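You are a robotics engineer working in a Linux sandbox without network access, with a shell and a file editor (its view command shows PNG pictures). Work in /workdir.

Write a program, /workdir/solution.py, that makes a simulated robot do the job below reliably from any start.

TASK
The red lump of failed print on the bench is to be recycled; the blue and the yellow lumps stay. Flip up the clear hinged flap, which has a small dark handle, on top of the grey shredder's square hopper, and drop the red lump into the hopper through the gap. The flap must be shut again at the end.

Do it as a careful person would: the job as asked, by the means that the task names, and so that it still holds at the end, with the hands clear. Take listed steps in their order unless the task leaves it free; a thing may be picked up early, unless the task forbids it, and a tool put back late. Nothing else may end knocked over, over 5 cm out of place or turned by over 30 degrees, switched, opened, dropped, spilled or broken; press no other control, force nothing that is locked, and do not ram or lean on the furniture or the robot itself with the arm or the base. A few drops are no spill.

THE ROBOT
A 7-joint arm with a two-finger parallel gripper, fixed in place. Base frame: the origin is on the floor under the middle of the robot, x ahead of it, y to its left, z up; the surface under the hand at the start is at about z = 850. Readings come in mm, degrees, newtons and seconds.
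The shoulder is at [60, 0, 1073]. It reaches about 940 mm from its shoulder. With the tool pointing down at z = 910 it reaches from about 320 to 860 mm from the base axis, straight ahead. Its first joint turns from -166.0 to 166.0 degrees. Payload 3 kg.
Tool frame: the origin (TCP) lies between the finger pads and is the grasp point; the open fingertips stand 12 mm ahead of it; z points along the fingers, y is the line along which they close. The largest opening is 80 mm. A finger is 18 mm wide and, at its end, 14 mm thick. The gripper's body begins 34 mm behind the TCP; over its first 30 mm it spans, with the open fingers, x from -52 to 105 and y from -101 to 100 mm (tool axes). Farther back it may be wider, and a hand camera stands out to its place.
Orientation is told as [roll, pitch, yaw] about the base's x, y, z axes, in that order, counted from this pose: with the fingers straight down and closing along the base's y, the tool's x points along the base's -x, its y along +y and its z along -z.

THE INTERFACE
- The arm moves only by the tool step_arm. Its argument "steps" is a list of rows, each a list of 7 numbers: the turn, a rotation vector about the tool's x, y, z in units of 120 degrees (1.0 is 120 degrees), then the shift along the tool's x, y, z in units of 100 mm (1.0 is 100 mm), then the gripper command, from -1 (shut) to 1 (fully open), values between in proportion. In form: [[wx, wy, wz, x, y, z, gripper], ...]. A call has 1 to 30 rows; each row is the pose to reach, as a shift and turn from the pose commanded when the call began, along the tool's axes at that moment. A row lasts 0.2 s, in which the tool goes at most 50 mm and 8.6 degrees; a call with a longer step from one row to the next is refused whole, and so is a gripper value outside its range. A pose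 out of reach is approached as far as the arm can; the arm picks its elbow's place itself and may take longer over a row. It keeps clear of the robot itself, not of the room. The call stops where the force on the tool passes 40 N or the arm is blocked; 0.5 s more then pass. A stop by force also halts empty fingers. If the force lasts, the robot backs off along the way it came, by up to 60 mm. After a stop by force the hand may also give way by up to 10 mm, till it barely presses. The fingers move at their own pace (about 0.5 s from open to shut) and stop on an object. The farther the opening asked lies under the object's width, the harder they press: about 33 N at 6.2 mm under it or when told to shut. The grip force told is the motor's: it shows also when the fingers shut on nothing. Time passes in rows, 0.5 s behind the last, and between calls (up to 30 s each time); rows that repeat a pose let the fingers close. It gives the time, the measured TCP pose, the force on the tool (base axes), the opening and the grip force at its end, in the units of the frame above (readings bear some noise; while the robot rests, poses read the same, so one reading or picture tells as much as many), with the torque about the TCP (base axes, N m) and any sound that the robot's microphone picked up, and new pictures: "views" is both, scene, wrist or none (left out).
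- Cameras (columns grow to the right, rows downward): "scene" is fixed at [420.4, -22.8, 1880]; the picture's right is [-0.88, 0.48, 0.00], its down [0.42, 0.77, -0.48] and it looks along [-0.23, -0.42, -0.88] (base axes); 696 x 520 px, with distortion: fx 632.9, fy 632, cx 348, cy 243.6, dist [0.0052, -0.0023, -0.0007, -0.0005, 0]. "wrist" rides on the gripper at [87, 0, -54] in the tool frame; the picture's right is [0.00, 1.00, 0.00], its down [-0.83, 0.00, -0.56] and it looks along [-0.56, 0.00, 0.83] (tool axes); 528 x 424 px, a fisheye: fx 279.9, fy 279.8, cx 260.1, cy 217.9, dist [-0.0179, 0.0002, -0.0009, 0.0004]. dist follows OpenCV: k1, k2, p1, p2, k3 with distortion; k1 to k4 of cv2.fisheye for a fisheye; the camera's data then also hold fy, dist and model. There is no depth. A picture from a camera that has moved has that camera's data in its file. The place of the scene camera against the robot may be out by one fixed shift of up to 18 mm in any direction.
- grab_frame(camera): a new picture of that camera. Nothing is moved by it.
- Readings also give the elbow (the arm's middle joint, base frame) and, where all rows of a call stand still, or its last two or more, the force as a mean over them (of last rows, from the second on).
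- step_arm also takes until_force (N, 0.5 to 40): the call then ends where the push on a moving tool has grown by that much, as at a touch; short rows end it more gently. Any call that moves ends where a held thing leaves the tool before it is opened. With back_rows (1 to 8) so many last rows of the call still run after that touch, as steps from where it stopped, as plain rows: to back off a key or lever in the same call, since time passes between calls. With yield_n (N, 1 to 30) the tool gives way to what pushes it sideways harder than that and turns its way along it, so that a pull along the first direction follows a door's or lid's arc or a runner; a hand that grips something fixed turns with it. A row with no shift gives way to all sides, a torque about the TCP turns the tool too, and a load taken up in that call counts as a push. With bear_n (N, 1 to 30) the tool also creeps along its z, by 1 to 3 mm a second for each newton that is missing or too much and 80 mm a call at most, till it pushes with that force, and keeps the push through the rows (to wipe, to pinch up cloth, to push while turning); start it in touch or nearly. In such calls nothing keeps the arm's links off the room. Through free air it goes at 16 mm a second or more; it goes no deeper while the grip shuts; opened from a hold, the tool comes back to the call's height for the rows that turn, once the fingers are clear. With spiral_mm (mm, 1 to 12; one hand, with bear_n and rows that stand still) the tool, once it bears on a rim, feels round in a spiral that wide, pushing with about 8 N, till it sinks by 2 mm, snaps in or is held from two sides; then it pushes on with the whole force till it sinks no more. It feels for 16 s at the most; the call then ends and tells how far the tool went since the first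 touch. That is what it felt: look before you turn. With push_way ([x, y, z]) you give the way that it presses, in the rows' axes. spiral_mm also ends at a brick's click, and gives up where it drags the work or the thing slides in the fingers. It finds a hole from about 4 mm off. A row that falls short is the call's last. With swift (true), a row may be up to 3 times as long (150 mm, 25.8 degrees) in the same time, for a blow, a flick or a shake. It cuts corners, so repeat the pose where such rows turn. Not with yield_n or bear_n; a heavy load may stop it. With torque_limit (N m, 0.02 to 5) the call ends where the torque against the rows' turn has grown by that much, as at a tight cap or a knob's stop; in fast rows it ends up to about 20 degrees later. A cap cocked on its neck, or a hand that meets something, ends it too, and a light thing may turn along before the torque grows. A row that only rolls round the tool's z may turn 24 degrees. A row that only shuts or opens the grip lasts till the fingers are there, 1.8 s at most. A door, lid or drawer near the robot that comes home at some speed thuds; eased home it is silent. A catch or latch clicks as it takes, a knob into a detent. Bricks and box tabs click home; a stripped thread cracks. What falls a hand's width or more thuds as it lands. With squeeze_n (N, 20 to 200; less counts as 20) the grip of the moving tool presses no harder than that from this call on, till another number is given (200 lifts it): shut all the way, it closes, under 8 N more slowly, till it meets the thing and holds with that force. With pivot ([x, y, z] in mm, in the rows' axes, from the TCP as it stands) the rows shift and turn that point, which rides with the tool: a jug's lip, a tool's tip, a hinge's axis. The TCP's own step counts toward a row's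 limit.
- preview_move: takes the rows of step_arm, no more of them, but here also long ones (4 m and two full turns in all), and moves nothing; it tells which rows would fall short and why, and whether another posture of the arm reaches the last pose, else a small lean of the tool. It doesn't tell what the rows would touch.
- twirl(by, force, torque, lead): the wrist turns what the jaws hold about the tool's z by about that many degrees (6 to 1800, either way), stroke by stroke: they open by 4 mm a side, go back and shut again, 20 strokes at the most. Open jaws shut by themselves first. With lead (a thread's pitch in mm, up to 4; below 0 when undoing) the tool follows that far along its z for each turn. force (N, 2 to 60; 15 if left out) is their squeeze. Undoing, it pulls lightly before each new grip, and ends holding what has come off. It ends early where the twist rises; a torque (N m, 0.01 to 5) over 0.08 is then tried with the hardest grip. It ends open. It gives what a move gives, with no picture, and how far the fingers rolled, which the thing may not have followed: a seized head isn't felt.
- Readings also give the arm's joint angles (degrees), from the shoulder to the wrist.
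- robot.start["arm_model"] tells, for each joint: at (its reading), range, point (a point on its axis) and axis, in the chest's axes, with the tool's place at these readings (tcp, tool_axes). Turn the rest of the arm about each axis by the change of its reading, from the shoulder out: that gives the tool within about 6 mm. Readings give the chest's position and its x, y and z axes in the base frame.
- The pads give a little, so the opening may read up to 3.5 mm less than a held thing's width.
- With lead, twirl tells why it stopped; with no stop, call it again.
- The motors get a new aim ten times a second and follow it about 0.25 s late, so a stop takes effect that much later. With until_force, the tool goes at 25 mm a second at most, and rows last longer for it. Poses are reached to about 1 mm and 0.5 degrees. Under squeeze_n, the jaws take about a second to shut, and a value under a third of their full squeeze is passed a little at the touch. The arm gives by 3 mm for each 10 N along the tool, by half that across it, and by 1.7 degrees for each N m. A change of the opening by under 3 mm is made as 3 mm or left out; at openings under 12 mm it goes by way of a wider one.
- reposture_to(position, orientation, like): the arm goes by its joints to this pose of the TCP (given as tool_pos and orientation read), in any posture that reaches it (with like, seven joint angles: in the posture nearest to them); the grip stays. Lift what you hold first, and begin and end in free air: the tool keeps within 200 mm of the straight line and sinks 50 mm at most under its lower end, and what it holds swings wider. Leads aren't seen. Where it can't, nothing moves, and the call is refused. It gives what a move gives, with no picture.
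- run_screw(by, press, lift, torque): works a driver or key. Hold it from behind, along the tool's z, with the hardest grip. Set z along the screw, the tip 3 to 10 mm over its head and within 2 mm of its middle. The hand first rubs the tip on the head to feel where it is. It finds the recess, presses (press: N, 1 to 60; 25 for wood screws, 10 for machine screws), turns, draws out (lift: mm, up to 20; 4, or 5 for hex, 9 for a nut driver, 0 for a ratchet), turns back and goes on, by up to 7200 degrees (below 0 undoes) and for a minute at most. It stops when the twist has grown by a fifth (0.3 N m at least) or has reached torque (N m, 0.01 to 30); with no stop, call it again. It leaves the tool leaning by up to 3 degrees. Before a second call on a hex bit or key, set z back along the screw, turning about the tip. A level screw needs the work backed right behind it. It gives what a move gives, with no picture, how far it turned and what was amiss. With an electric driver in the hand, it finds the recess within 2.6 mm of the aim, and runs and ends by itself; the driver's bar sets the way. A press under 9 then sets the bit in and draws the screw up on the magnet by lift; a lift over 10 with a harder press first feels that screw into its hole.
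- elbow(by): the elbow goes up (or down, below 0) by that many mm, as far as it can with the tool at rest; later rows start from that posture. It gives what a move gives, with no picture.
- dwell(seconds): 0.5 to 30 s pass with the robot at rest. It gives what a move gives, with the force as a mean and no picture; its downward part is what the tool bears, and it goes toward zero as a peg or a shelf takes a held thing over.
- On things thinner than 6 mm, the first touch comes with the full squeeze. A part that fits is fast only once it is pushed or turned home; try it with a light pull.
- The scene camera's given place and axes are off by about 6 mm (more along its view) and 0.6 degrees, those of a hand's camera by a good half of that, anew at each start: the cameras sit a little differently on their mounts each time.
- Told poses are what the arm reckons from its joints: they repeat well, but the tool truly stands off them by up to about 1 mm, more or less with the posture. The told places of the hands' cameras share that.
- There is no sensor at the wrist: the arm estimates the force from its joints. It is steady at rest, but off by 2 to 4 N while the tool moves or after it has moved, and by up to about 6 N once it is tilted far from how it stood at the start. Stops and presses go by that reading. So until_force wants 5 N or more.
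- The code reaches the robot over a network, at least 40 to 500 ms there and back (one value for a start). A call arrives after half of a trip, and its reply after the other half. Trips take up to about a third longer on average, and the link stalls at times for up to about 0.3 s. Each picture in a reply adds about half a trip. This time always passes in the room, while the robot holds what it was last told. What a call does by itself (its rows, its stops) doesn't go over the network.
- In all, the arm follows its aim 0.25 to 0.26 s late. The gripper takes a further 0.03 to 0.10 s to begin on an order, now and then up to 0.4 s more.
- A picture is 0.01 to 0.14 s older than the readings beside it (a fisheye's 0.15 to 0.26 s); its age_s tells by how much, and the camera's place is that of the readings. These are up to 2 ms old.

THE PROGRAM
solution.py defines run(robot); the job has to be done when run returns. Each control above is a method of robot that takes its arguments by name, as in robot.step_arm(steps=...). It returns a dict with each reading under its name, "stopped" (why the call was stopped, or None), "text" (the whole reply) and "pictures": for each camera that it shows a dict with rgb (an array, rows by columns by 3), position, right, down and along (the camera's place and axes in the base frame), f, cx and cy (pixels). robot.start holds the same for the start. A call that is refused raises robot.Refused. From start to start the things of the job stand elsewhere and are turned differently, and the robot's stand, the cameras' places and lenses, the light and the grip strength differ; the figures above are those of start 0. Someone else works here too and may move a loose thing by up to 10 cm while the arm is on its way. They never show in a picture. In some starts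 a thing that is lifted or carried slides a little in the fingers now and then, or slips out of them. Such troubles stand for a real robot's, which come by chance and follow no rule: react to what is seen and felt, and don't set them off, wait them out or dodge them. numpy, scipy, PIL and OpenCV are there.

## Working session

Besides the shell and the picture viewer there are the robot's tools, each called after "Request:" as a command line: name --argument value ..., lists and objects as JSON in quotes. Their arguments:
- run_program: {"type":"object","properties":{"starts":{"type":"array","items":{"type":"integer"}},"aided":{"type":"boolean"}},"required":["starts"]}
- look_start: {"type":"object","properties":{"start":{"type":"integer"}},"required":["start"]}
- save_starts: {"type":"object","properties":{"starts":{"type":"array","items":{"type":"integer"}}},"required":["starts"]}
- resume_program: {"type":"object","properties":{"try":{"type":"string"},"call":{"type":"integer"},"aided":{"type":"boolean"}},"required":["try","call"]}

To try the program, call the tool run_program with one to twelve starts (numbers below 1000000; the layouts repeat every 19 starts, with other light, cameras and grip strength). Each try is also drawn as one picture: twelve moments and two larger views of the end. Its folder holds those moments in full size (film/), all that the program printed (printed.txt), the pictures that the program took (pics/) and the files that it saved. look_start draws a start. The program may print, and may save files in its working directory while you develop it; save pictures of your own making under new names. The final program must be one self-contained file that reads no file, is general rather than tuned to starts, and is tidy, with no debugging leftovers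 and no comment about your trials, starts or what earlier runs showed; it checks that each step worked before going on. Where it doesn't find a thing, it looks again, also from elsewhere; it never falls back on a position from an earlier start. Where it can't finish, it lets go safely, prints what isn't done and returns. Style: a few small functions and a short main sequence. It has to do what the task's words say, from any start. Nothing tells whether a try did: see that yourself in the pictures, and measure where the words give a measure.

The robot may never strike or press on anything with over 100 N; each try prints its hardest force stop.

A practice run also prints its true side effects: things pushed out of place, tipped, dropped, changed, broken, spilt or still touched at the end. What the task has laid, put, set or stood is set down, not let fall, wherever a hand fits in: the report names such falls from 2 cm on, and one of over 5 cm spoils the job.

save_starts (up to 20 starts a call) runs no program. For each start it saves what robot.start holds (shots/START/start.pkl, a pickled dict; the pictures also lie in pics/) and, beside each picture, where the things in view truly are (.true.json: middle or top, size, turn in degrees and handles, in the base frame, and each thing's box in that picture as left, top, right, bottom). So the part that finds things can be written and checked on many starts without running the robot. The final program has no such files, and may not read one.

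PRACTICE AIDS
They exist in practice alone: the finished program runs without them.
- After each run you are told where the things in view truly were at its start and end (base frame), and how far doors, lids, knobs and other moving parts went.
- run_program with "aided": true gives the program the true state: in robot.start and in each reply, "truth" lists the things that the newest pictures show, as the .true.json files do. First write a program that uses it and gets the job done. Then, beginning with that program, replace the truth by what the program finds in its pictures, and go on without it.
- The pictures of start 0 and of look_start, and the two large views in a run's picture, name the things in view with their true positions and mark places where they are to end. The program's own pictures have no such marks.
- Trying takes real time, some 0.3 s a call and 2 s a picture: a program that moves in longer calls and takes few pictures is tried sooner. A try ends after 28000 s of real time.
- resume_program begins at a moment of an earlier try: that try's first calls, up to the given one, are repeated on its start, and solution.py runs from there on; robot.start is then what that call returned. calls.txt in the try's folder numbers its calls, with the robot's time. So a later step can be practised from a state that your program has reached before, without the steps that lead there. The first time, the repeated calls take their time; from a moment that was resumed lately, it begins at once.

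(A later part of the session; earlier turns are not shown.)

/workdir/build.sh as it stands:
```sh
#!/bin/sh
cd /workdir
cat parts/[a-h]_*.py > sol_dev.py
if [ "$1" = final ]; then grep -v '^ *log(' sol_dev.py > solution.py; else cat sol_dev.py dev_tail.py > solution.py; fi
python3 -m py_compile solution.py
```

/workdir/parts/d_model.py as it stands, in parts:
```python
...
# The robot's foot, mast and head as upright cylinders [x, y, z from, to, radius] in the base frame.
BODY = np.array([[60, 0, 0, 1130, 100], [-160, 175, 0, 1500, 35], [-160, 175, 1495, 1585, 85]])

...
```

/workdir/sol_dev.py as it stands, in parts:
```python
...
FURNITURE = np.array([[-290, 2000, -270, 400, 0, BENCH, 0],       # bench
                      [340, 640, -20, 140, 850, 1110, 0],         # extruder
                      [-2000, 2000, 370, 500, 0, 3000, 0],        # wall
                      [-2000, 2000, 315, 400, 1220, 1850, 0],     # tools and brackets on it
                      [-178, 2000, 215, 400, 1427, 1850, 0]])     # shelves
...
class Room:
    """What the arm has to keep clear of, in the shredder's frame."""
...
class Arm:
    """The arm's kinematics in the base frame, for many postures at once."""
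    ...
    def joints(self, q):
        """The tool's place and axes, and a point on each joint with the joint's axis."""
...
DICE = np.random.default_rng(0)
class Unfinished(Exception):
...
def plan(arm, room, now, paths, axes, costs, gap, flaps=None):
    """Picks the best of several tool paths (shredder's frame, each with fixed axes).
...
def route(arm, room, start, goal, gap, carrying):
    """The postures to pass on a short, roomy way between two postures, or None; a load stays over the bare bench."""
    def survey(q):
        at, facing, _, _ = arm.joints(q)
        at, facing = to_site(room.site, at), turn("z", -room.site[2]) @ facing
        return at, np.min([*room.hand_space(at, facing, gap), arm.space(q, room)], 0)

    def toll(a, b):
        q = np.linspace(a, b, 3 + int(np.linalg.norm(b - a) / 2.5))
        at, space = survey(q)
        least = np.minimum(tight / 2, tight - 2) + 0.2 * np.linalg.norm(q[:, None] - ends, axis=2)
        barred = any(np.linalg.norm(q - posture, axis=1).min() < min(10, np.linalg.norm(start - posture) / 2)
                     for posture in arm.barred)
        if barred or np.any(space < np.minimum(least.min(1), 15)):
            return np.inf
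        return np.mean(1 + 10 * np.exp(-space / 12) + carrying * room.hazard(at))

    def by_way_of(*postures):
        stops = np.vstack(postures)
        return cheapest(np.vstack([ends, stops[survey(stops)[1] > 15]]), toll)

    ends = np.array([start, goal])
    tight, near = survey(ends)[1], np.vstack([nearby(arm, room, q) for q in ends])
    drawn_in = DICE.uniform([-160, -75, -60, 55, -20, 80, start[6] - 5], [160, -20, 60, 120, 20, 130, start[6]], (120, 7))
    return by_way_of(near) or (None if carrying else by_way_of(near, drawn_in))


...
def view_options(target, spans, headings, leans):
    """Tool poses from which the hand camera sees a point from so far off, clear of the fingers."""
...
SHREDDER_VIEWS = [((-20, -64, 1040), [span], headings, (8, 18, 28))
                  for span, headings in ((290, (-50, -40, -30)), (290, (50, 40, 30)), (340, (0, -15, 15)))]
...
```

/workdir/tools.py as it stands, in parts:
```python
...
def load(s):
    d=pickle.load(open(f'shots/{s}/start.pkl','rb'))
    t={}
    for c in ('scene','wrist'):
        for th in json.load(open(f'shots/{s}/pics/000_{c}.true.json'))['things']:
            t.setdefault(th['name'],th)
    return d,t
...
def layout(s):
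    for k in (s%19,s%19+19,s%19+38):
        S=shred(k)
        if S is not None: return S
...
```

View /workdir/pics/pole.png

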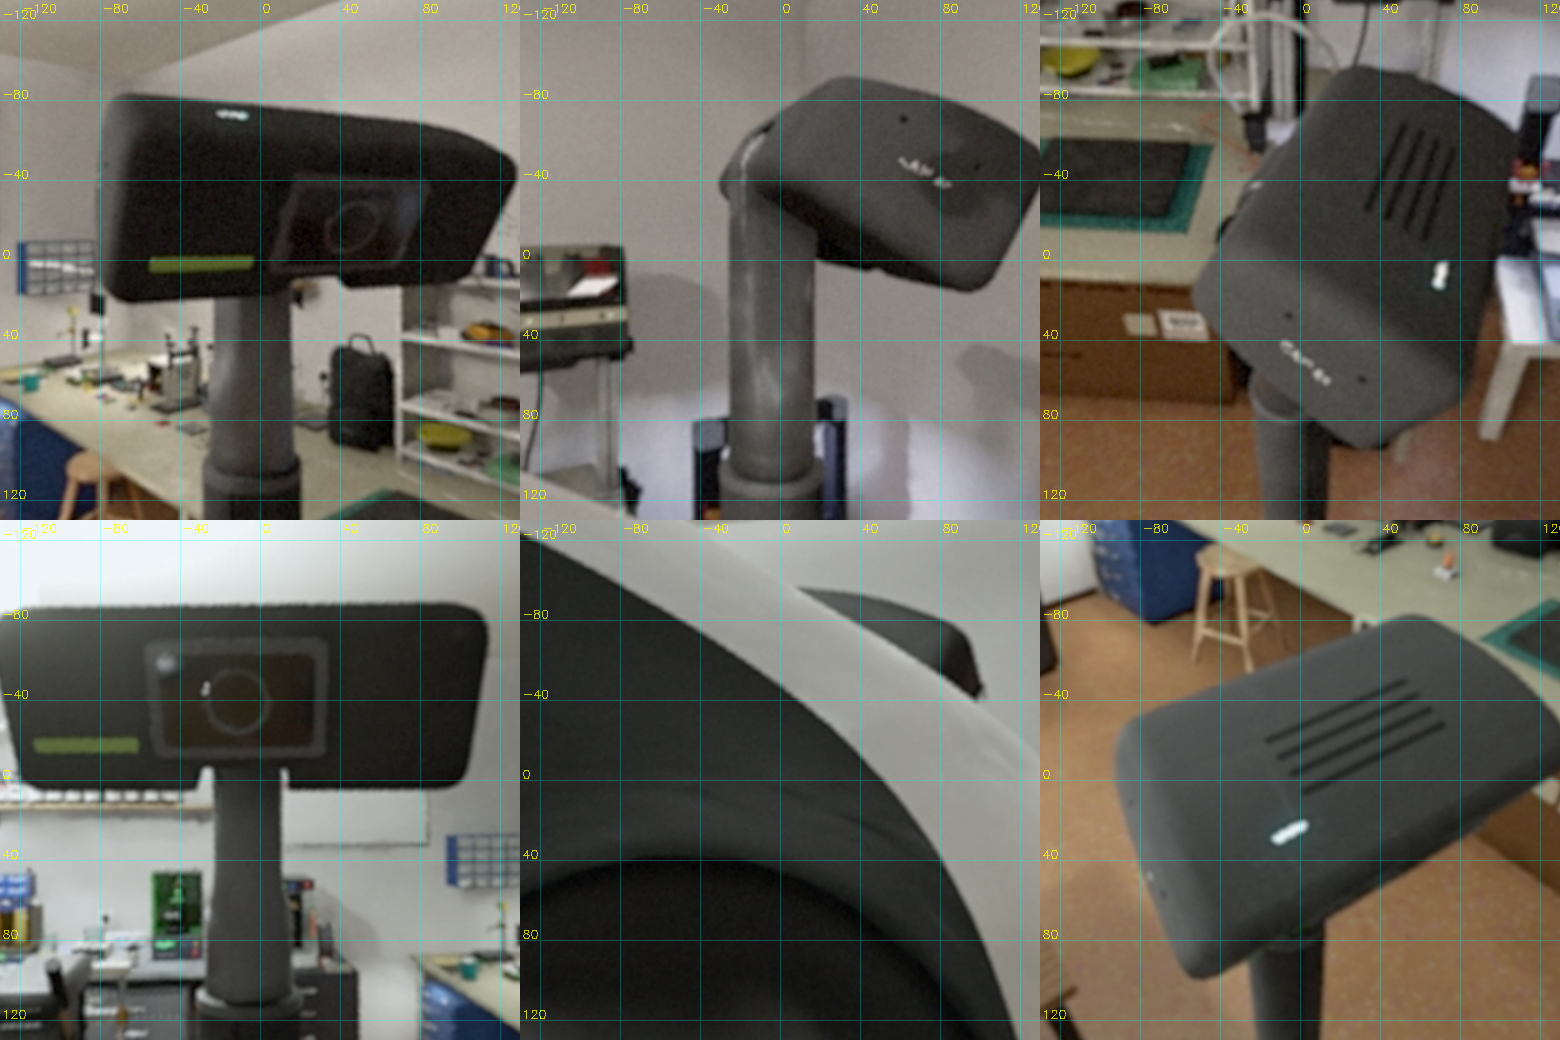

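```bash
cd /workdir && cp dev_tail_plain.py dev_tail.py && python3 - <<'E'
p='parts/d_model.py'; s=open(p).read()
s=s.replace("[-160, 175, 0, 1500, 35], [-160, 175, 1495, 1585, 85]","[-165, 172, 0, 1590, 28], [-130, 195, 1510, 1605, 95]")
open(p,'w').write(s)
E
./build.sh; export OMP_NUM_THREADS=1; time python3 t_first.py 2>&1 | cut -c1-360
```

```text
5 (5) match 0.81 err [4. 4. 2.] routes [(10, 19, 3, 604)] start -13 min -13 zmin 1029 0s q 
7 (7) match 0.86 err [-7. -8. -3.] routes [(17, 7, 2, 83)] start 15 min 15 zmin 1250 0s q 
9 (9) match 0.83 err [-4.  5. -1.] routes [(25, 1, 2, 59)] start 29 min 29 zmin 1250 0s q 
10 (10) match 0.72 err [-4. 11. -1.] routes [(26, 1, 2, 80)] start 97 min 61 zmin 1250 0s q 
22 (3) match 0.85 err [ 1. -9. -5.] routes [(20, 37, 3, 118)] start 8 min 8 zmin 1250 0s q 
24 (5) match 0.83 err [24.  3.  2.] routes [(12, 21, 0, 0), (104, 365, 5, 2412)] start -39 min -39 zmin 1232 2s q [array([ 48., -43.,  52., 105.,  34., 103., 100.]), array([ 88., -57.,  54., 119.,   4., 125.,  96.]), array([ 81., -48.,  41.,  55.,   7., 118.,  96.]), array([ 86., -26., -24.,  58.,  16., 109.,  95.]), array([89., 32.,  2., 46., -9., 99., 71.]
25 (6) match 0.77 err [-9.  2.  0.] routes [(20, 37, 3, 1351)] start -40 min -40 zmin 1250 0s q 
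43 (5) match 0.83 err [ -5. -23.  -4.] routes [(9, 15, 2, 430)] start 3 min 3 zmin 1189 0s q 
45 (7) match 0.84 err [ -8. -18.  -1.] routes [(16, 1, 2, 68)] start 29 min 29 zmin 1250 0s q 
49 (11) match 0.84 err [ 4. -5.  1.] routes [(25, 1, 2, 57)] start 30 min 30 zmin 1250 0s q 
50 (12) match 0.78 err [-2.  3. -3.] routes [(22, 1, 2, 69)] start 21 min 21 zmin 1250 0s q 
51 (13) match 0.82 err [-7. -8.  3.] routes [(21, 5, 2, 71)] start 25 min 25 zmin 1250 0s q 
55 (17) match 0.72 err [-2. 19.  2.] routes [(25, 64, 4, 1650)] start -18 min -18 zmin 1250 0s q 
59 (2) match 0.82 err [-5.  1.  2.] routes [(25, 1, 2, 68)] start 29 min 29 zmin 1250 0s q 
60 (3) match 0.82 err [  1. -27.  -2.] routes [(21, 1, 2, 82)] start 65 min 65 zmin 1250 0s q 
62 (5) match 0.85 err [16. -4.  1.] routes [(9, 15, 2, 737)] start -18 min -18 zmin 1149 0s q 
68 (11) match 0.70 err [  2. -16.   0.] routes [(21, 1, 2, 60)] start 53 min 53 zmin 1250 0s q 
69 (12) match 0.81 err [  3. -10.   2.] routes [(20, 11, 2, 90)] start 9 min 9 zmin 1250 0s q 
71 (14) match 0.72 err [-1. -0. -2.] routes [(22, 1, 2, 89)] start 114 min 79 zmin 1250 0s q 
77 (1) match 0.80 err [ 2.  8. -0.] routes [(22, 17, 2, 78)] start 8 min 8 zmin 1250 0s q 
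83 (7) match 0.81 err [16. 10.  3.] routes [(10, 17, 3, 1475)] start -42 min -42 zmin 1238 0s q 
100 (5) match 0.84 err [ 6. -6. -0.] routes [(9, 15, 3, 763)] start -22 min -22 zmin 1250 0s q 
105 (10) match 0.80 err [ 8. -5. -4.] routes [(22, 41, 0, 0), (99, 195, 3, 1330)] start -15 min -15 zmin 1250 1s q [array([ 53., -31.,  34., 111.,  17.,  95.,  84.]), array([-83., -47.,  15., 118.,  -5.,  91.,  83.]), array([ 71.,  -5.,  11., 100.,   1.,  77.,   0.])]
119 (5) match 0.82 err [  3. -11.   2.] routes [(11, 35, 4, 739)] start -20 min -20 zmin 1250 0s q 
124 (10) match 0.80 err [-4.  6. -1.] routes [(20, 38, 3, 487)] start -21 min -21 zmin 1250 0s q 
150 (17) match 0.83 err [ 8.  7. -0.] routes [(23, 37, 3, 164)] start 13 min 13 zmin 1250 0s q 
157 (5) match 0.83 err [ 0. -9. -0.] routes [(15, 27, 2, 165)] start 0 min 0 zmin 1250 0s q 
188 (17) match 0.84 err [-0.  7.  0.] routes [(23, 43, 3, 170)] start 7 min 7 zmin 1250 0s q 
214 (5) match 0.81 err [5. 5. 0.] routes [(8, 13, 2, 1841)] start -28 min -28 zmin 1209 0s q 
245 (17) match 0.79 err [-7. -9. -2.] routes [(20, 37, 3, 289)] start -11 min -11 zmin 1250 0s q 
606 (17) match 0.75 err [-7. -2. -1.] routes [(20, 37, 3, 1893)] start -43 min -43 zmin 1250 0s q 
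1907 (7) FAIL match 0.85 err [ 4.  0. -3.] []
1910 (10) match 0.68 err [ 0.  6. -2.] routes [(21, 40, 3, 706)] start -22 min -22 zmin 1250 0s q 
1924 (5) match 0.84 err [-6. -3.  2.] routes [(14, 25, 3, 563)] start -18 min -18 zmin 1250 0s q 
1929 (10) match 0.70 err [ 17. -13.  -7.] routes [(22, 13, 2, 103)] start 35 min 35 zmin 1250 0s q 
1936 (17) match 0.85 err [ 0.  4. -2.] routes [(23, 43, 3, 302)] start -11 min -11 zmin 1250 0s q 
1943 (5) match 0.86 err [ -5. -10.  -3.] routes [(15, 27, 3, 137)] start 9 min 9 zmin 1250 0s q 
1948 (10) match 0.83 err [  9. -10.  -2.] routes [(19, 44, 3, 1347)] start -36 min -36 zmin 1250 0s q 
1967 (10) match 0.78 err [1. 1. 1.] routes [(22, 41, 0, 0), (97, 761, 6, 4523)] start -40 min -40 zmin 1221 4s q [array([ 60., -32.,  44., 107.,  22.,  96., 102.]), array([103., -32.,  38., 118.,  18., 101., 100.]), array([109., -64.,  47., 102.,  10., 122., 100.]), array([ 78., -69., -10.,  65., -12.,  95.,  98.]), array([ 52., -37., -31., 112., -20.,  90.,
1981 (5) match 0.85 err [  6. -15.  -1.] routes [(11, 19, 3, 767)] start -22 min -22 zmin 1250 0s q 
1993 (17) match 0.85 err [-1.  3. -1.] routes [(21, 39, 3, 880)] start -34 min -34 zmin 1250 0s q 
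2000 (5) match 0.86 err [  3. -14.   1.] routes [(13, 23, 3, 679)] start -24 min -24 zmin 1250 0s q 
2024 (10) match 0.76 err [  6. -13.  -4.] routes [(22, 41, 0, 0), (102, 201, 3, 613)] start -14 min -14 zmin 1204 1s q [array([ 52., -31.,  33., 111.,  16.,  95.,  83.]), array([ -3., -23.,  26., 118.,   1., 106.,  78.]), array([ 71.,  -7.,  11., 102.,   1.,  77.,   0.])]
2038 (5) match 0.86 err [-2. -4. -0.] routes [(16, 29, 3, 199)] start 0 min 0 zmin 1250 0s q 
2043 (10) match 0.82 err [ 0. -0. -3.] routes [(19, 35, 3, 653)] start -24 min -24 zmin 1250 0s q 
2062 (10) match 0.82 err [ 1.  9. -2.] routes [(19, 35, 3, 187)] start 0 min 0 zmin 1250 0s q 
2076 (5) match 0.84 err [13. -3.  2.] routes [(16, 29, 3, 178)] start 5 min 5 zmin 1250 0s q 
2081 (10) match 0.81 err [31. 14. -4.] routes [(21, 1, 2, 72)] start 100 min 70 zmin 1250 0s q 
2114 (5) match 0.83 err [ 1. -1.  4.] routes [(11, 19, 2, 234)] start -5 min -5 zmin 1250 0s q 
2152 (5) match 0.84 err [ 8. -9.  1.] routes [(12, 21, 2, 1076)] start -35 min -35 zmin 1250 0s q 
2190 (5) match 0.84 err [-7.  4.  2.] routes [(9, 15, 2, 802)] start -18 min -18 zmin 1187 0s q 
178 starts
real	0m31.486s
user	0m50.441s
sys	0m4.168s
```

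```bash
cd /workdir && python3 - <<'E'
p='parts/d_model.py'; s=open(p).read()
s=s.replace("[-165, 172, 0, 1590, 28], [-130, 195, 1510, 1605, 95]","[-165, 172, 0, 1590, 25], [-150, 182, 1520, 1605, 60]")
open(p,'w').write(s)
E
cp dev_tail_plain.py dev_tail.py && cat >> dev_tail.py <<'E'

# --- test harness: stop once the shredder is found
_find = find_shredder
def find_shredder(hand, room, cams):
    _find(hand, room, cams)
    raise SystemExit
_run2 = run
def run(robot):
    with suppress(SystemExit): _run2(robot)
E
cp dev_tail.py dev_tail_find.py; ./build.sh; export OMP_NUM_THREADS=1; time python3 t_first.py 2>&1 | cut -c1-360
```

```text
5 (5) match 0.81 err [4. 4. 2.] routes [(13, 5, 2, 341)] start 45 min 34 zmin 1029 0s q 
10 (10) match 0.72 err [-4. 11. -1.] routes [(26, 1, 2, 79)] start 118 min 112 zmin 1250 0s q 
24 (5) match 0.83 err [24.  3.  2.] routes [(12, 21, 0, 0), (114, 361, 5, 653)] start -12 min -12 zmin 1232 2s q [array([ 48., -43.,  52., 105.,  34., 103., 100.]), array([ 88., -57.,  54., 119.,   4., 125.,  96.]), array([ 81., -48.,  41.,  55.,   7., 118.,  96.]), array([ 86., -26., -24.,  58.,  16., 109.,  95.]), array([89., 32.,  2., 46., -9., 99., 71.])
25 (6) match 0.77 err [-9.  2.  0.] routes [(23, 5, 2, 63)] start 16 min 16 zmin 1250 0s q 
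43 (5) match 0.83 err [ -5. -23.  -4.] routes [(10, 1, 2, 325)] start 54 min 54 zmin 1189 0s q 
55 (17) match 0.72 err [-2. 19.  2.] routes [(26, 49, 3, 215)] start 7 min 2 zmin 1250 0s q 
60 (3) match 0.82 err [  1. -27.  -2.] routes [(21, 1, 2, 82)] start 68 min 68 zmin 1250 0s q 
62 (5) match 0.85 err [16. -4.  1.] routes [(9, 1, 2, 328)] start 38 min 38 zmin 1149 0s q 
68 (11) match 0.70 err [  2. -16.   0.] routes [(22, 1, 2, 59)] start 108 min 108 zmin 1250 0s q 
71 (14) match 0.72 err [-1. -0. -2.] routes [(22, 1, 2, 89)] start 128 min 97 zmin 1250 0s q 
83 (7) match 0.81 err [16. 10.  3.] routes [(11, 5, 2, 93)] start 15 min 15 zmin 1238 0s q 
100 (5) match 0.84 err [ 6. -6. -0.] routes [(14, 23, 2, 100)] start 25 min 25 zmin 1250 0s q 
105 (10) match 0.80 err [ 8. -5. -4.] routes [(23, 43, 3, 351)] start -12 min -12 zmin 1250 0s q 
214 (5) match 0.81 err [5. 5. 0.] routes [(8, 3, 2, 337)] start 27 min 27 zmin 1209 0s q 
606 (17) match 0.75 err [-7. -2. -1.] routes [(21, 39, 3, 249)] start 6 min 4 zmin 1250 0s q 
1907 (7) FAIL match 0.85 err [ 4.  0. -3.] []
1910 (10) match 0.68 err [ 0.  6. -2.] routes [(28, 13, 2, 143)] start 26 min 26 zmin 1250 0s q 
1924 (5) match 0.84 err [-6. -3.  2.] routes [(17, 9, 2, 90)] start 20 min 20 zmin 1250 0s q 
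1929 (10) match 0.70 err [ 17. -13.  -7.] routes [(26, 1, 2, 82)] start 88 min 88 zmin 1250 0s q 
1936 (17) match 0.85 err [ 0.  4. -2.] routes [(24, 19, 2, 174)] start 40 min 23 zmin 1250 0s q 
1948 (10) match 0.83 err [  9. -10.  -2.] routes [(25, 13, 2, 122)] start 23 min 23 zmin 1250 0s q 
1967 (10) FAIL match 0.78 err [1. 1. 1.] [(22, 41, 0, 0), (104, 205, 0, 0), (22, 41, 0, 0), (104, 205, 0, 0), (22, 41, 0, 0), (111, 219, 0, 0), (22, 41, 0, 0), (103, 203, 0, 0), (22, 41, 0, 0), (110, 217, 0, 0), (22, 41, 0, 0), (105, 207, 0, 0)]
1981 (5) match 0.85 err [  6. -15.  -1.] routes [(14, 15, 2, 91)] start 27 min 27 zmin 1250 0s q 
1993 (17) match 0.85 err [-1.  3. -1.] routes [(24, 13, 2, 149)] start 24 min 24 zmin 1250 0s q 
2024 (10) match 0.76 err [  6. -13.  -4.] routes [(23, 43, 3, 277)] start -3 min -3 zmin 1250 0s q 
2081 (10) match 0.81 err [31. 14. -4.] routes [(21, 1, 2, 72)] start 141 min 108 zmin 1250 0s q 
2152 (5) match 0.84 err [ 8. -9.  1.] routes [(15, 1, 2, 78)] start 24 min 24 zmin 1250 0s q 
2190 (5) match 0.84 err [-7.  4.  2.] routes [(10, 9, 2, 345)] start 18 min 18 zmin 1187 0s q 
178 starts
real	0m30.749s
user	0m48.509s
sys	0m4.184s
```

```bash
cd /workdir && python3 - <<'E'
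p='parts/e_plan.py'; s=open(p).read()
s=s.replace('''    return by_way_of(near) or (None if carrying else by_way_of(near, drawn_in))
''','''    round_start = np.clip(DICE.normal(start, 15, (100, 7)), arm.limits[:, 0] + 5, arm.limits[:, 1] - 5)
    return by_way_of(near) or (None if carrying else by_way_of(near, round_start, drawn_in))
''')
open(p,'w').write(s)
E
./build.sh; export OMP_NUM_THREADS=1; cat > t_hook.py <<'E'
from tools import *
import sol_dev as D, time
np.set_printoptions(suppress=True,precision=0,linewidth=200)
for s in (1967,24):
    d,t=load(s); S=layout(s); arm=D.Arm(d); q=np.array(d['joint angles']); rough=D.Room(S,unseen=[*D.FURNITURE[0,:5],D.BENCH+90,0])
    paths,axes,costs=D.view_options(*D.SHREDDER_VIEWS[0]); i,g=D.plan(arm,rough,q,paths,axes,costs,80)
    for k in range(8):
        r=[]; D.log=lambda *a: r.append(a[1:]); t0=time.time(); w=D.route(arm,rough,q,g,80,False)
        print(s,r[-1],round(time.time()-t0),w and arm.joints(np.array(w))[0].round().astype(int).tolist())
E
python3 t_hook.py
```

```text
1967 (139, 1178, 5, 495) 6 [[-348, 208, 1147], [-298, 34, 1586], [169, 95, 1619], [133, 561, 1250]]
1967 (151, 1515, 5, 532) 7 [[-348, 100, 1107], [-246, -96, 1679], [257, 275, 1612], [133, 561, 1250]]
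1967 (144, 1517, 5, 529) 7 [[-241, 199, 1099], [-180, 1, 1682], [216, 305, 1619], [133, 561, 1250]]
1967 (147, 1659, 6, 509) 8 [[-296, 234, 1174], [-364, 17, 1457], [-137, 91, 1720], [255, 316, 1554], [133, 561, 1250]]
1967 (144, 1490, 5, 525) 7 [[-344, 172, 1054], [-277, 87, 1660], [329, -38, 1672], [133, 561, 1250]]
1967 (141, 1264, 5, 517) 7 [[-376, 237, 1149], [-368, 174, 1654], [126, 105, 1784], [133, 561, 1250]]
1967 (150, 1680, 5, 540) 9 [[-263, 230, 1140], [-462, 7, 1495], [248, -10, 1666], [133, 561, 1250]]
1967 (146, 1426, 5, 551) 7 [[-254, 153, 1090], [-462, 108, 1552], [196, 132, 1769], [133, 561, 1250]]
24 (150, 1448, 5, 463) 8 [[-301, 143, 993], [-303, 81, 1699], [299, 2, 1659], [33, 688, 1238]]
24 (143, 1434, 5, 442) 8 [[-310, 251, 1165], [-95, -104, 1655], [291, -40, 1571], [33, 688, 1238]]
24 (151, 1330, 5, 428) 7 [[-393, 170, 1052], [-202, 70, 1652], [295, 311, 1695], [33, 688, 1238]]
24 (148, 1359, 5, 450) 7 [[-324, 166, 1039], [-169, -2, 1641], [280, 191, 1618], [33, 688, 1238]]
24 (144, 1281, 5, 439) 6 [[-277, 271, 1137], [-406, 127, 1500], [294, -73, 1727], [33, 688, 1238]]
24 (128, 984, 5, 437) 5 [[-380, 193, 1083], [-74, 33, 1749], [301, 221, 1411], [33, 688, 1238]]
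24 (145, 1075, 5, 423) 6 [[-340, 271, 1170], [-247, -48, 1631], [351, 150, 1536], [33, 688, 1238]]
24 (140, 1030, 5, 418) 5 [[-350, 205, 1102], [-235, 79, 1658], [278, 63, 1772], [33, 688, 1238]]
```

```bash
cd /workdir && ls && cat build.sh && wc -l parts/* && cat dev_tail.py && cat dev_tail_plain.py
```

```text
__pycache__
base_exp.py
build.sh
cal.pkl
cal2.pkl
dev_tail.py
dev_tail_blind.py
dev_tail_fault.py
dev_tail_find.py
dev_tail_plain.py
dev_tail_watch.py
exp_mast.py
exp_survey.py
hop.py
kin_test.py
parts
parts_v1
pics
plan_out.txt
runs
shots
sol_dev.py
sol_old.py
solution.py
start0
summ.py
t_avg.py
t_cal.py
t_cast.py
t_coarse.py
t_col.py
t_dbg.py
t_dbg2.py
t_dbg3.py
t_dbg4.py
t_edges.py
t_first.py
t_head.py
t_hook.py
t_hop.py
t_plan.py
t_pole.py
t_pole2.py
t_red.py
t_round.py
t_scan.py
t_scan2.py
t_shelf.py
t_start.py
tools.py
#!/bin/sh
cd /workdir
cat parts/[a-h]_*.py > sol_dev.py
if [ "$1" = final ]; then grep -v '^ *log(' sol_dev.py > solution.py; else cat sol_dev.py dev_tail.py > solution.py; fi
python3 -m py_compile solution.py
   71 parts/a_geom.py
   41 parts/b_find.py
   51 parts/c_fit.py
  140 parts/d_model.py
  156 parts/e_plan.py
   77 parts/f_hand.py
   36 parts/g_bench.py
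  173 parts/h_job.py
  745 total


import pickle as _pickle
np.set_printoptions(suppress=True, precision=1, linewidth=200)
_lines, _calls = [], []
def log(*a):
    _lines.append(" ".join(str(x) for x in a))
class _Spy:
    def __init__(self, robot):
        self._r, self.start, self.Refused = robot, robot.start, robot.Refused
    def __getattr__(self, name):
        def call(**kw):
            try:
                r = getattr(self._r, name)(**kw)
            except self.Refused as e:
                log("  REFUSED", name, e); raise
            _calls.append((name, kw, r))
            if name in ("step_arm", "reposture_to"):
                lid = [t["now"] for t in r.get("truth", []) if t["name"] == "shredder lid"]
                extra = [l for l in r["text"].split("\n") if l.split(":")[0] not in ("t", "tool_pos", "orientation", "ft_force", "torque", "finger_gap", "grasp_force", "joint angles", "elbow", "chest position", "chest axes", "mean force", "joints allow a turn about the tool's z of")]
                log("  ", len(_calls), name[:4], r["t"], r["tool_pos"], "F", r["ft_force"], "gap", r["finger_gap"], r["grasp_force"], (r["stopped"] or "")[:90], lid or "", extra or "")
            return r
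        return call
_run = run
def run(robot):
    try:
        _run(_Spy(robot))
    finally:
        open("log.txt", "w").write("\n".join(_lines) + "\n")
        _pickle.dump(_calls, open("calls.pkl", "wb"))

# --- test harness: stop once the shredder is found
_find = find_shredder
def find_shredder(hand, room, cams):
    _find(hand, room, cams)
    raise SystemExit
_run2 = run
def run(robot):
    with suppress(SystemExit): _run2(robot)


import pickle as _pickle
np.set_printoptions(suppress=True, precision=1, linewidth=200)
_lines, _calls = [], []
def log(*a):
    _lines.append(" ".join(str(x) for x in a))
class _Spy:
    def __init__(self, robot):
        self._r, self.start, self.Refused = robot, robot.start, robot.Refused
    def __getattr__(self, name):
        def call(**kw):
            try:
                r = getattr(self._r, name)(**kw)
            except self.Refused as e:
                log("  REFUSED", name, e); raise
            _calls.append((name, kw, r))
            if name in ("step_arm", "reposture_to"):
                lid = [t["now"] for t in r.get("truth", []) if t["name"] == "shredder lid"]
                extra = [l for l in r["text"].split("\n") if l.split(":")[0] not in ("t", "tool_pos", "orientation", "ft_force", "torque", "finger_gap", "grasp_force", "joint angles", "elbow", "chest position", "chest axes", "mean force", "joints allow a turn about the tool's z of")]
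                log("  ", len(_calls), name[:4], r["t"], r["tool_pos"], "F", r["ft_force"], "gap", r["finger_gap"], r["grasp_force"], (r["stopped"] or "")[:90], lid or "", extra or "")
            return r
        return call
_run = run
def run(robot):
    try:
        _run(_Spy(robot))
    finally:
        open("log.txt", "w").write("\n".join(_lines) + "\n")
        _pickle.dump(_calls, open("calls.pkl", "wb"))
```

```bash
cd /workdir && cat parts/a_*.py parts/b_*.py parts/c_*.py
```

```text
import itertools
from contextlib import contextmanager, suppress

import cv2
import numpy as np
from scipy.ndimage import map_coordinates
from scipy.optimize import least_squares
from scipy.sparse.csgraph import dijkstra
from scipy.spatial.transform import Rotation

DOWN = np.diag([-1.0, 1.0, -1.0])  # the tool's axes at orientation [0, 0, 0]
BENCH = 850.0


def turn(axes, degrees):
    return Rotation.from_euler(axes, degrees, degrees=True).as_matrix()


def grid(*axes):
    return np.array(list(itertools.product(*axes)), float)


def to_base(site, points):
    """Points of the shredder's frame in the base frame; a site is [x, y, yaw] of the hopper."""
    site, points = np.asarray(site, float)[..., None, :], np.atleast_2d(points)
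    c, s = np.cos(np.radians(site[..., 2])), np.sin(np.radians(site[..., 2]))
    x, y, z = np.moveaxis(points, -1, 0)
    return np.stack(np.broadcast_arrays(site[..., 0] + c * x - s * y, site[..., 1] + s * x + c * y, z), -1)


def to_site(site, points):
    return (points - np.array([site[0], site[1], 0])) @ turn("z", site[2])


def project(cam, points):
    """Pixels of base points, and whether they are in the picture and clear of the fingers."""
    x, y, z = np.moveaxis((points - cam["position"]) @ np.array([cam["right"], cam["down"], cam["along"]]).T, -1, 0)
    k, off = np.r_[cam.get("dist", []), np.zeros(5)], np.hypot(x, y) + 1e-9
    seen = z > 0.45 * off
    if cam.get("model") == "fisheye":
        angle = np.arctan2(off, z)
        scale = angle * np.polyval([*k[3::-1], 1], angle ** 2) / off
        seen &= (y < np.where(np.abs(x) < 0.2 * z, 0.6, 0.26) * z) & (angle < 1.02)
    else:
        z = np.maximum(z, 1)
        scale = np.polyval([k[4], k[1], k[0], 1], (off / z) ** 2) / z
    u, v = cam["cx"] + cam["f"] * scale * x, cam["cy"] + cam.get("fy", cam["f"]) * scale * y
    height, width = cam["rgb"].shape[:2]
    return np.stack([u, v], -1), seen & (u > 1) & (v > 1) & (u < width - 2) & (v < height - 2)


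def sample(cam, image, points, unseen=np.nan):
    """The values of a one-channel image where the camera sees these base points."""
    pixels, seen = project(cam, points)
    return np.where(seen, map_coordinates(image, [pixels[..., 1], pixels[..., 0]], order=1), unseen)


def colours(cam):
    """For each colour that matters, an image of how well the pixels match it (0 to 1)."""
    r, g, b = np.moveaxis(np.log(cv2.GaussianBlur(cam["rgb"].astype(np.float32), (0, 0), 1) + 6), -1, 0)
    over = lambda value, level, width: np.clip(0.5 + (value - level) / width, 0, 1)
    warm, ruddy = over(r - b, 0.42, 0.25), over(r - g, 0.6, 0.2)
    orange = over(g - b, 0.03 + 0.1 * (r - g), 0.1)
    return {"wood": warm * over(r, 3.6, 0.4) * over(0.6, r - g, 0.2) * over(0.85, g - b, 0.2),
            "grey": (1 - warm) * over(g, 3.5, 0.3) * over(4.8, g, 0.4),
            "dark": over(3.85, r, 0.5) * over(0.6, r - b, 0.3),
            "red": ruddy * (1 - orange),
            "flakes": ruddy * orange,
            "pellets": (1 - warm) * over(g, 3.3, 0.3) * over(r - b, -0.1, 0.1),
            "blue": over(b - r, 0.3, 0.3),
            "yellow": over(g - b, 0.85, 0.3) * over(0.4, r - g, 0.2)}


def patch(xs, ys, zs):
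    return grid(*(np.linspace(*a) if np.ndim(a) else [a] for a in (xs, ys, zs)))


LOOKS = [("dark", patch((-45, 45, 3), (-35, 35, 3), 1090)),         # hopper
         ("grey", patch((-182, -112, 2), (-62, 62, 4), 1070)),      # drive housing
         ("dark", patch((-170, -124, 2), (110, 230, 3), 1020)),     # motor
         ("wood", patch((-220, 120, 6), (-230, -130, 2), BENCH)),   # bench in front
         ("wood", patch((140, 260, 2), (-60, 200, 4), BENCH)),      # bench to the right
         ("wood", patch((-40, 80, 3), (200, 280, 2), BENCH))]       # bench behind


def likeness(cams, sites):
    """How much the pictures look like the shredder standing at each of the sites (0 to 1)."""
    total, count = np.zeros((2, len(LOOKS), len(sites)))
    for cam in cams:
        images = colours(cam)
        for i, (colour, points) in enumerate(LOOKS):
            values = sample(cam, images[colour], to_base(sites, points))
            total[i] += np.nansum(values, 1)
            count[i] += np.isfinite(values).sum(1)
    return np.average((total + 1.2) / (count + 3), 0, [2, 2, 1, 1, 1, 1])


def best_site(cams, sites):
    scores = likeness(cams, sites)
    weights = np.exp((scores - scores.max()) / 0.005)
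    near = np.abs(sites - sites[scores.argmax()]).max(1) < 40
    return np.average(sites[near], 0, weights[near]), scores.max()


def spot_shredder(cams):
    """A rough site of the shredder anywhere in reach, and how good the match is."""
    spots = patch((-900, 900, 91), (-900, 900, 91), 1090)
    spots = spots[np.abs(np.hypot(*spots.T[:2]) - 620) < 320]
    dark = np.max([sample(cam, colours(cam)["dark"], spots, 0) for cam in cams], 0)
    sites = (spots[dark >= 0.3 * dark.max(), None] * [1, 1, 0] + grid([0], [0], range(0, 360, 10))).reshape(-1, 3)
    site, _ = best_site(cams, sites)
    return best_site(cams, site + patch((-32, 32, 17), (-32, 32, 17), (-12, 12, 13)))


X, Y, Z = np.eye(3)
# Points along the shredder's edges, and the side on which each edge is brighter.
EDGES = [(patch((-34, 34, 8), -59.6, 1072.8), -Z), (patch((-34, 34, 8), -61.4, 1055.9), Z),            # yellow label
         (patch(-40.7, -60.7, (1058, 1068, 4)), X), (patch(40.5, -60.7, (1058, 1068, 4)), -X),
         (patch(-64.3, (-40, 40, 8), 1093.4), -X), (patch(64, (-40, 40, 8), 1093.4), X),               # rim
         (patch((-50, 50, 8), 55.7, 1090.3), Y), (patch((-50, 50, 8), -60.2, 1092.4), Z),
         (patch(-104.8, -80.5, (1025, 1041, 4)), X),                                                   # display
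         (patch((-80, 80, 10), -77.8, 852.9), -Y), (patch(84.3, -80, (865, 950, 6)), X)]               # foot


def corrected(cam, mount):
    """The picture with its camera shifted (mm) and turned (degrees) in its own axes."""
    axes = np.array([cam["right"], cam["down"], cam["along"]])
    right, down, along = turn("xyz", mount[3:]).T @ axes
    return {**cam, "position": cam["position"] + mount[:3] @ axes, "right": right, "down": down, "along": along}


def find_edges(cam, site, reach):
    """Points of the shredder's edges, the pixels where the picture shows them, and their normals there."""
    points = np.vstack([p for p, _ in EDGES])
    ahead = points + np.vstack([[(p[1] - p[0]) / 10] * len(p) for p, _ in EDGES])
    bright = points + np.vstack([[side] * len(p) for p, side in EDGES])
    (pixels, seen), (ahead, _), (bright, _) = (project(cam, to_base(site, p)) for p in (points, ahead, bright))
    normals = (ahead - pixels)[:, ::-1] * [1, -1]
    normals /= np.linalg.norm(normals, axis=1, keepdims=True)
    normals *= np.sign(np.sum(normals * (bright - pixels), 1, keepdims=True))
    steps = np.arange(-reach, reach + 0.1, 0.25)
    lines = pixels[:, None] + steps[:, None] * normals[:, None]
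    image = np.sqrt(cv2.GaussianBlur(cam["rgb"][..., 0].astype(np.float32), (0, 0), 0.8) + 4)
    value = lambda at: map_coordinates(image, [at[..., 1], at[..., 0]], order=1, mode="nearest")
    slopes = value(lines + normals[:, None]) - value(lines - normals[:, None])
    best = (slopes * (1 - 0.3 * (steps / reach) ** 2)).argmax(1)
    keep = seen & (slopes.max(1) > 0.7) & (np.abs(steps[best]) < reach)
    return points[keep], lines[np.arange(len(best)), best][keep], normals[keep]


def fit_shredder(cams, site):
    """Fits the site and the hand camera's mount to the edges; also gives the share of edges that agree."""
    guess = np.r_[site, np.zeros(6)]
    for reach in (16, 12, 8, 6, 4, 3, 3):
        found = [find_edges(corrected(cam, guess[3:]), guess[:3], reach) for cam in cams]

        def misses(p):
            off = np.concatenate([np.sum((project(corrected(cam, p[3:]), to_base(p[:3], points))[0] - pixels) * normals, 1)
                                  for cam, (points, pixels, normals) in zip(cams, found)]) * 3 / reach
            return np.r_[np.sign(off) * np.sqrt(np.log1p(off ** 2)), p[3:] / [3, 3, 3, 0.3, 0.3, 0.3]]
        fit = least_squares(misses, guess, x_scale="jac")
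        guess = fit.x
    return guess[:3], guess[3:], np.sum(np.abs(fit.fun[:-6]) < 0.9) / (len(cams) * sum(len(p) for p, _ in EDGES))
```

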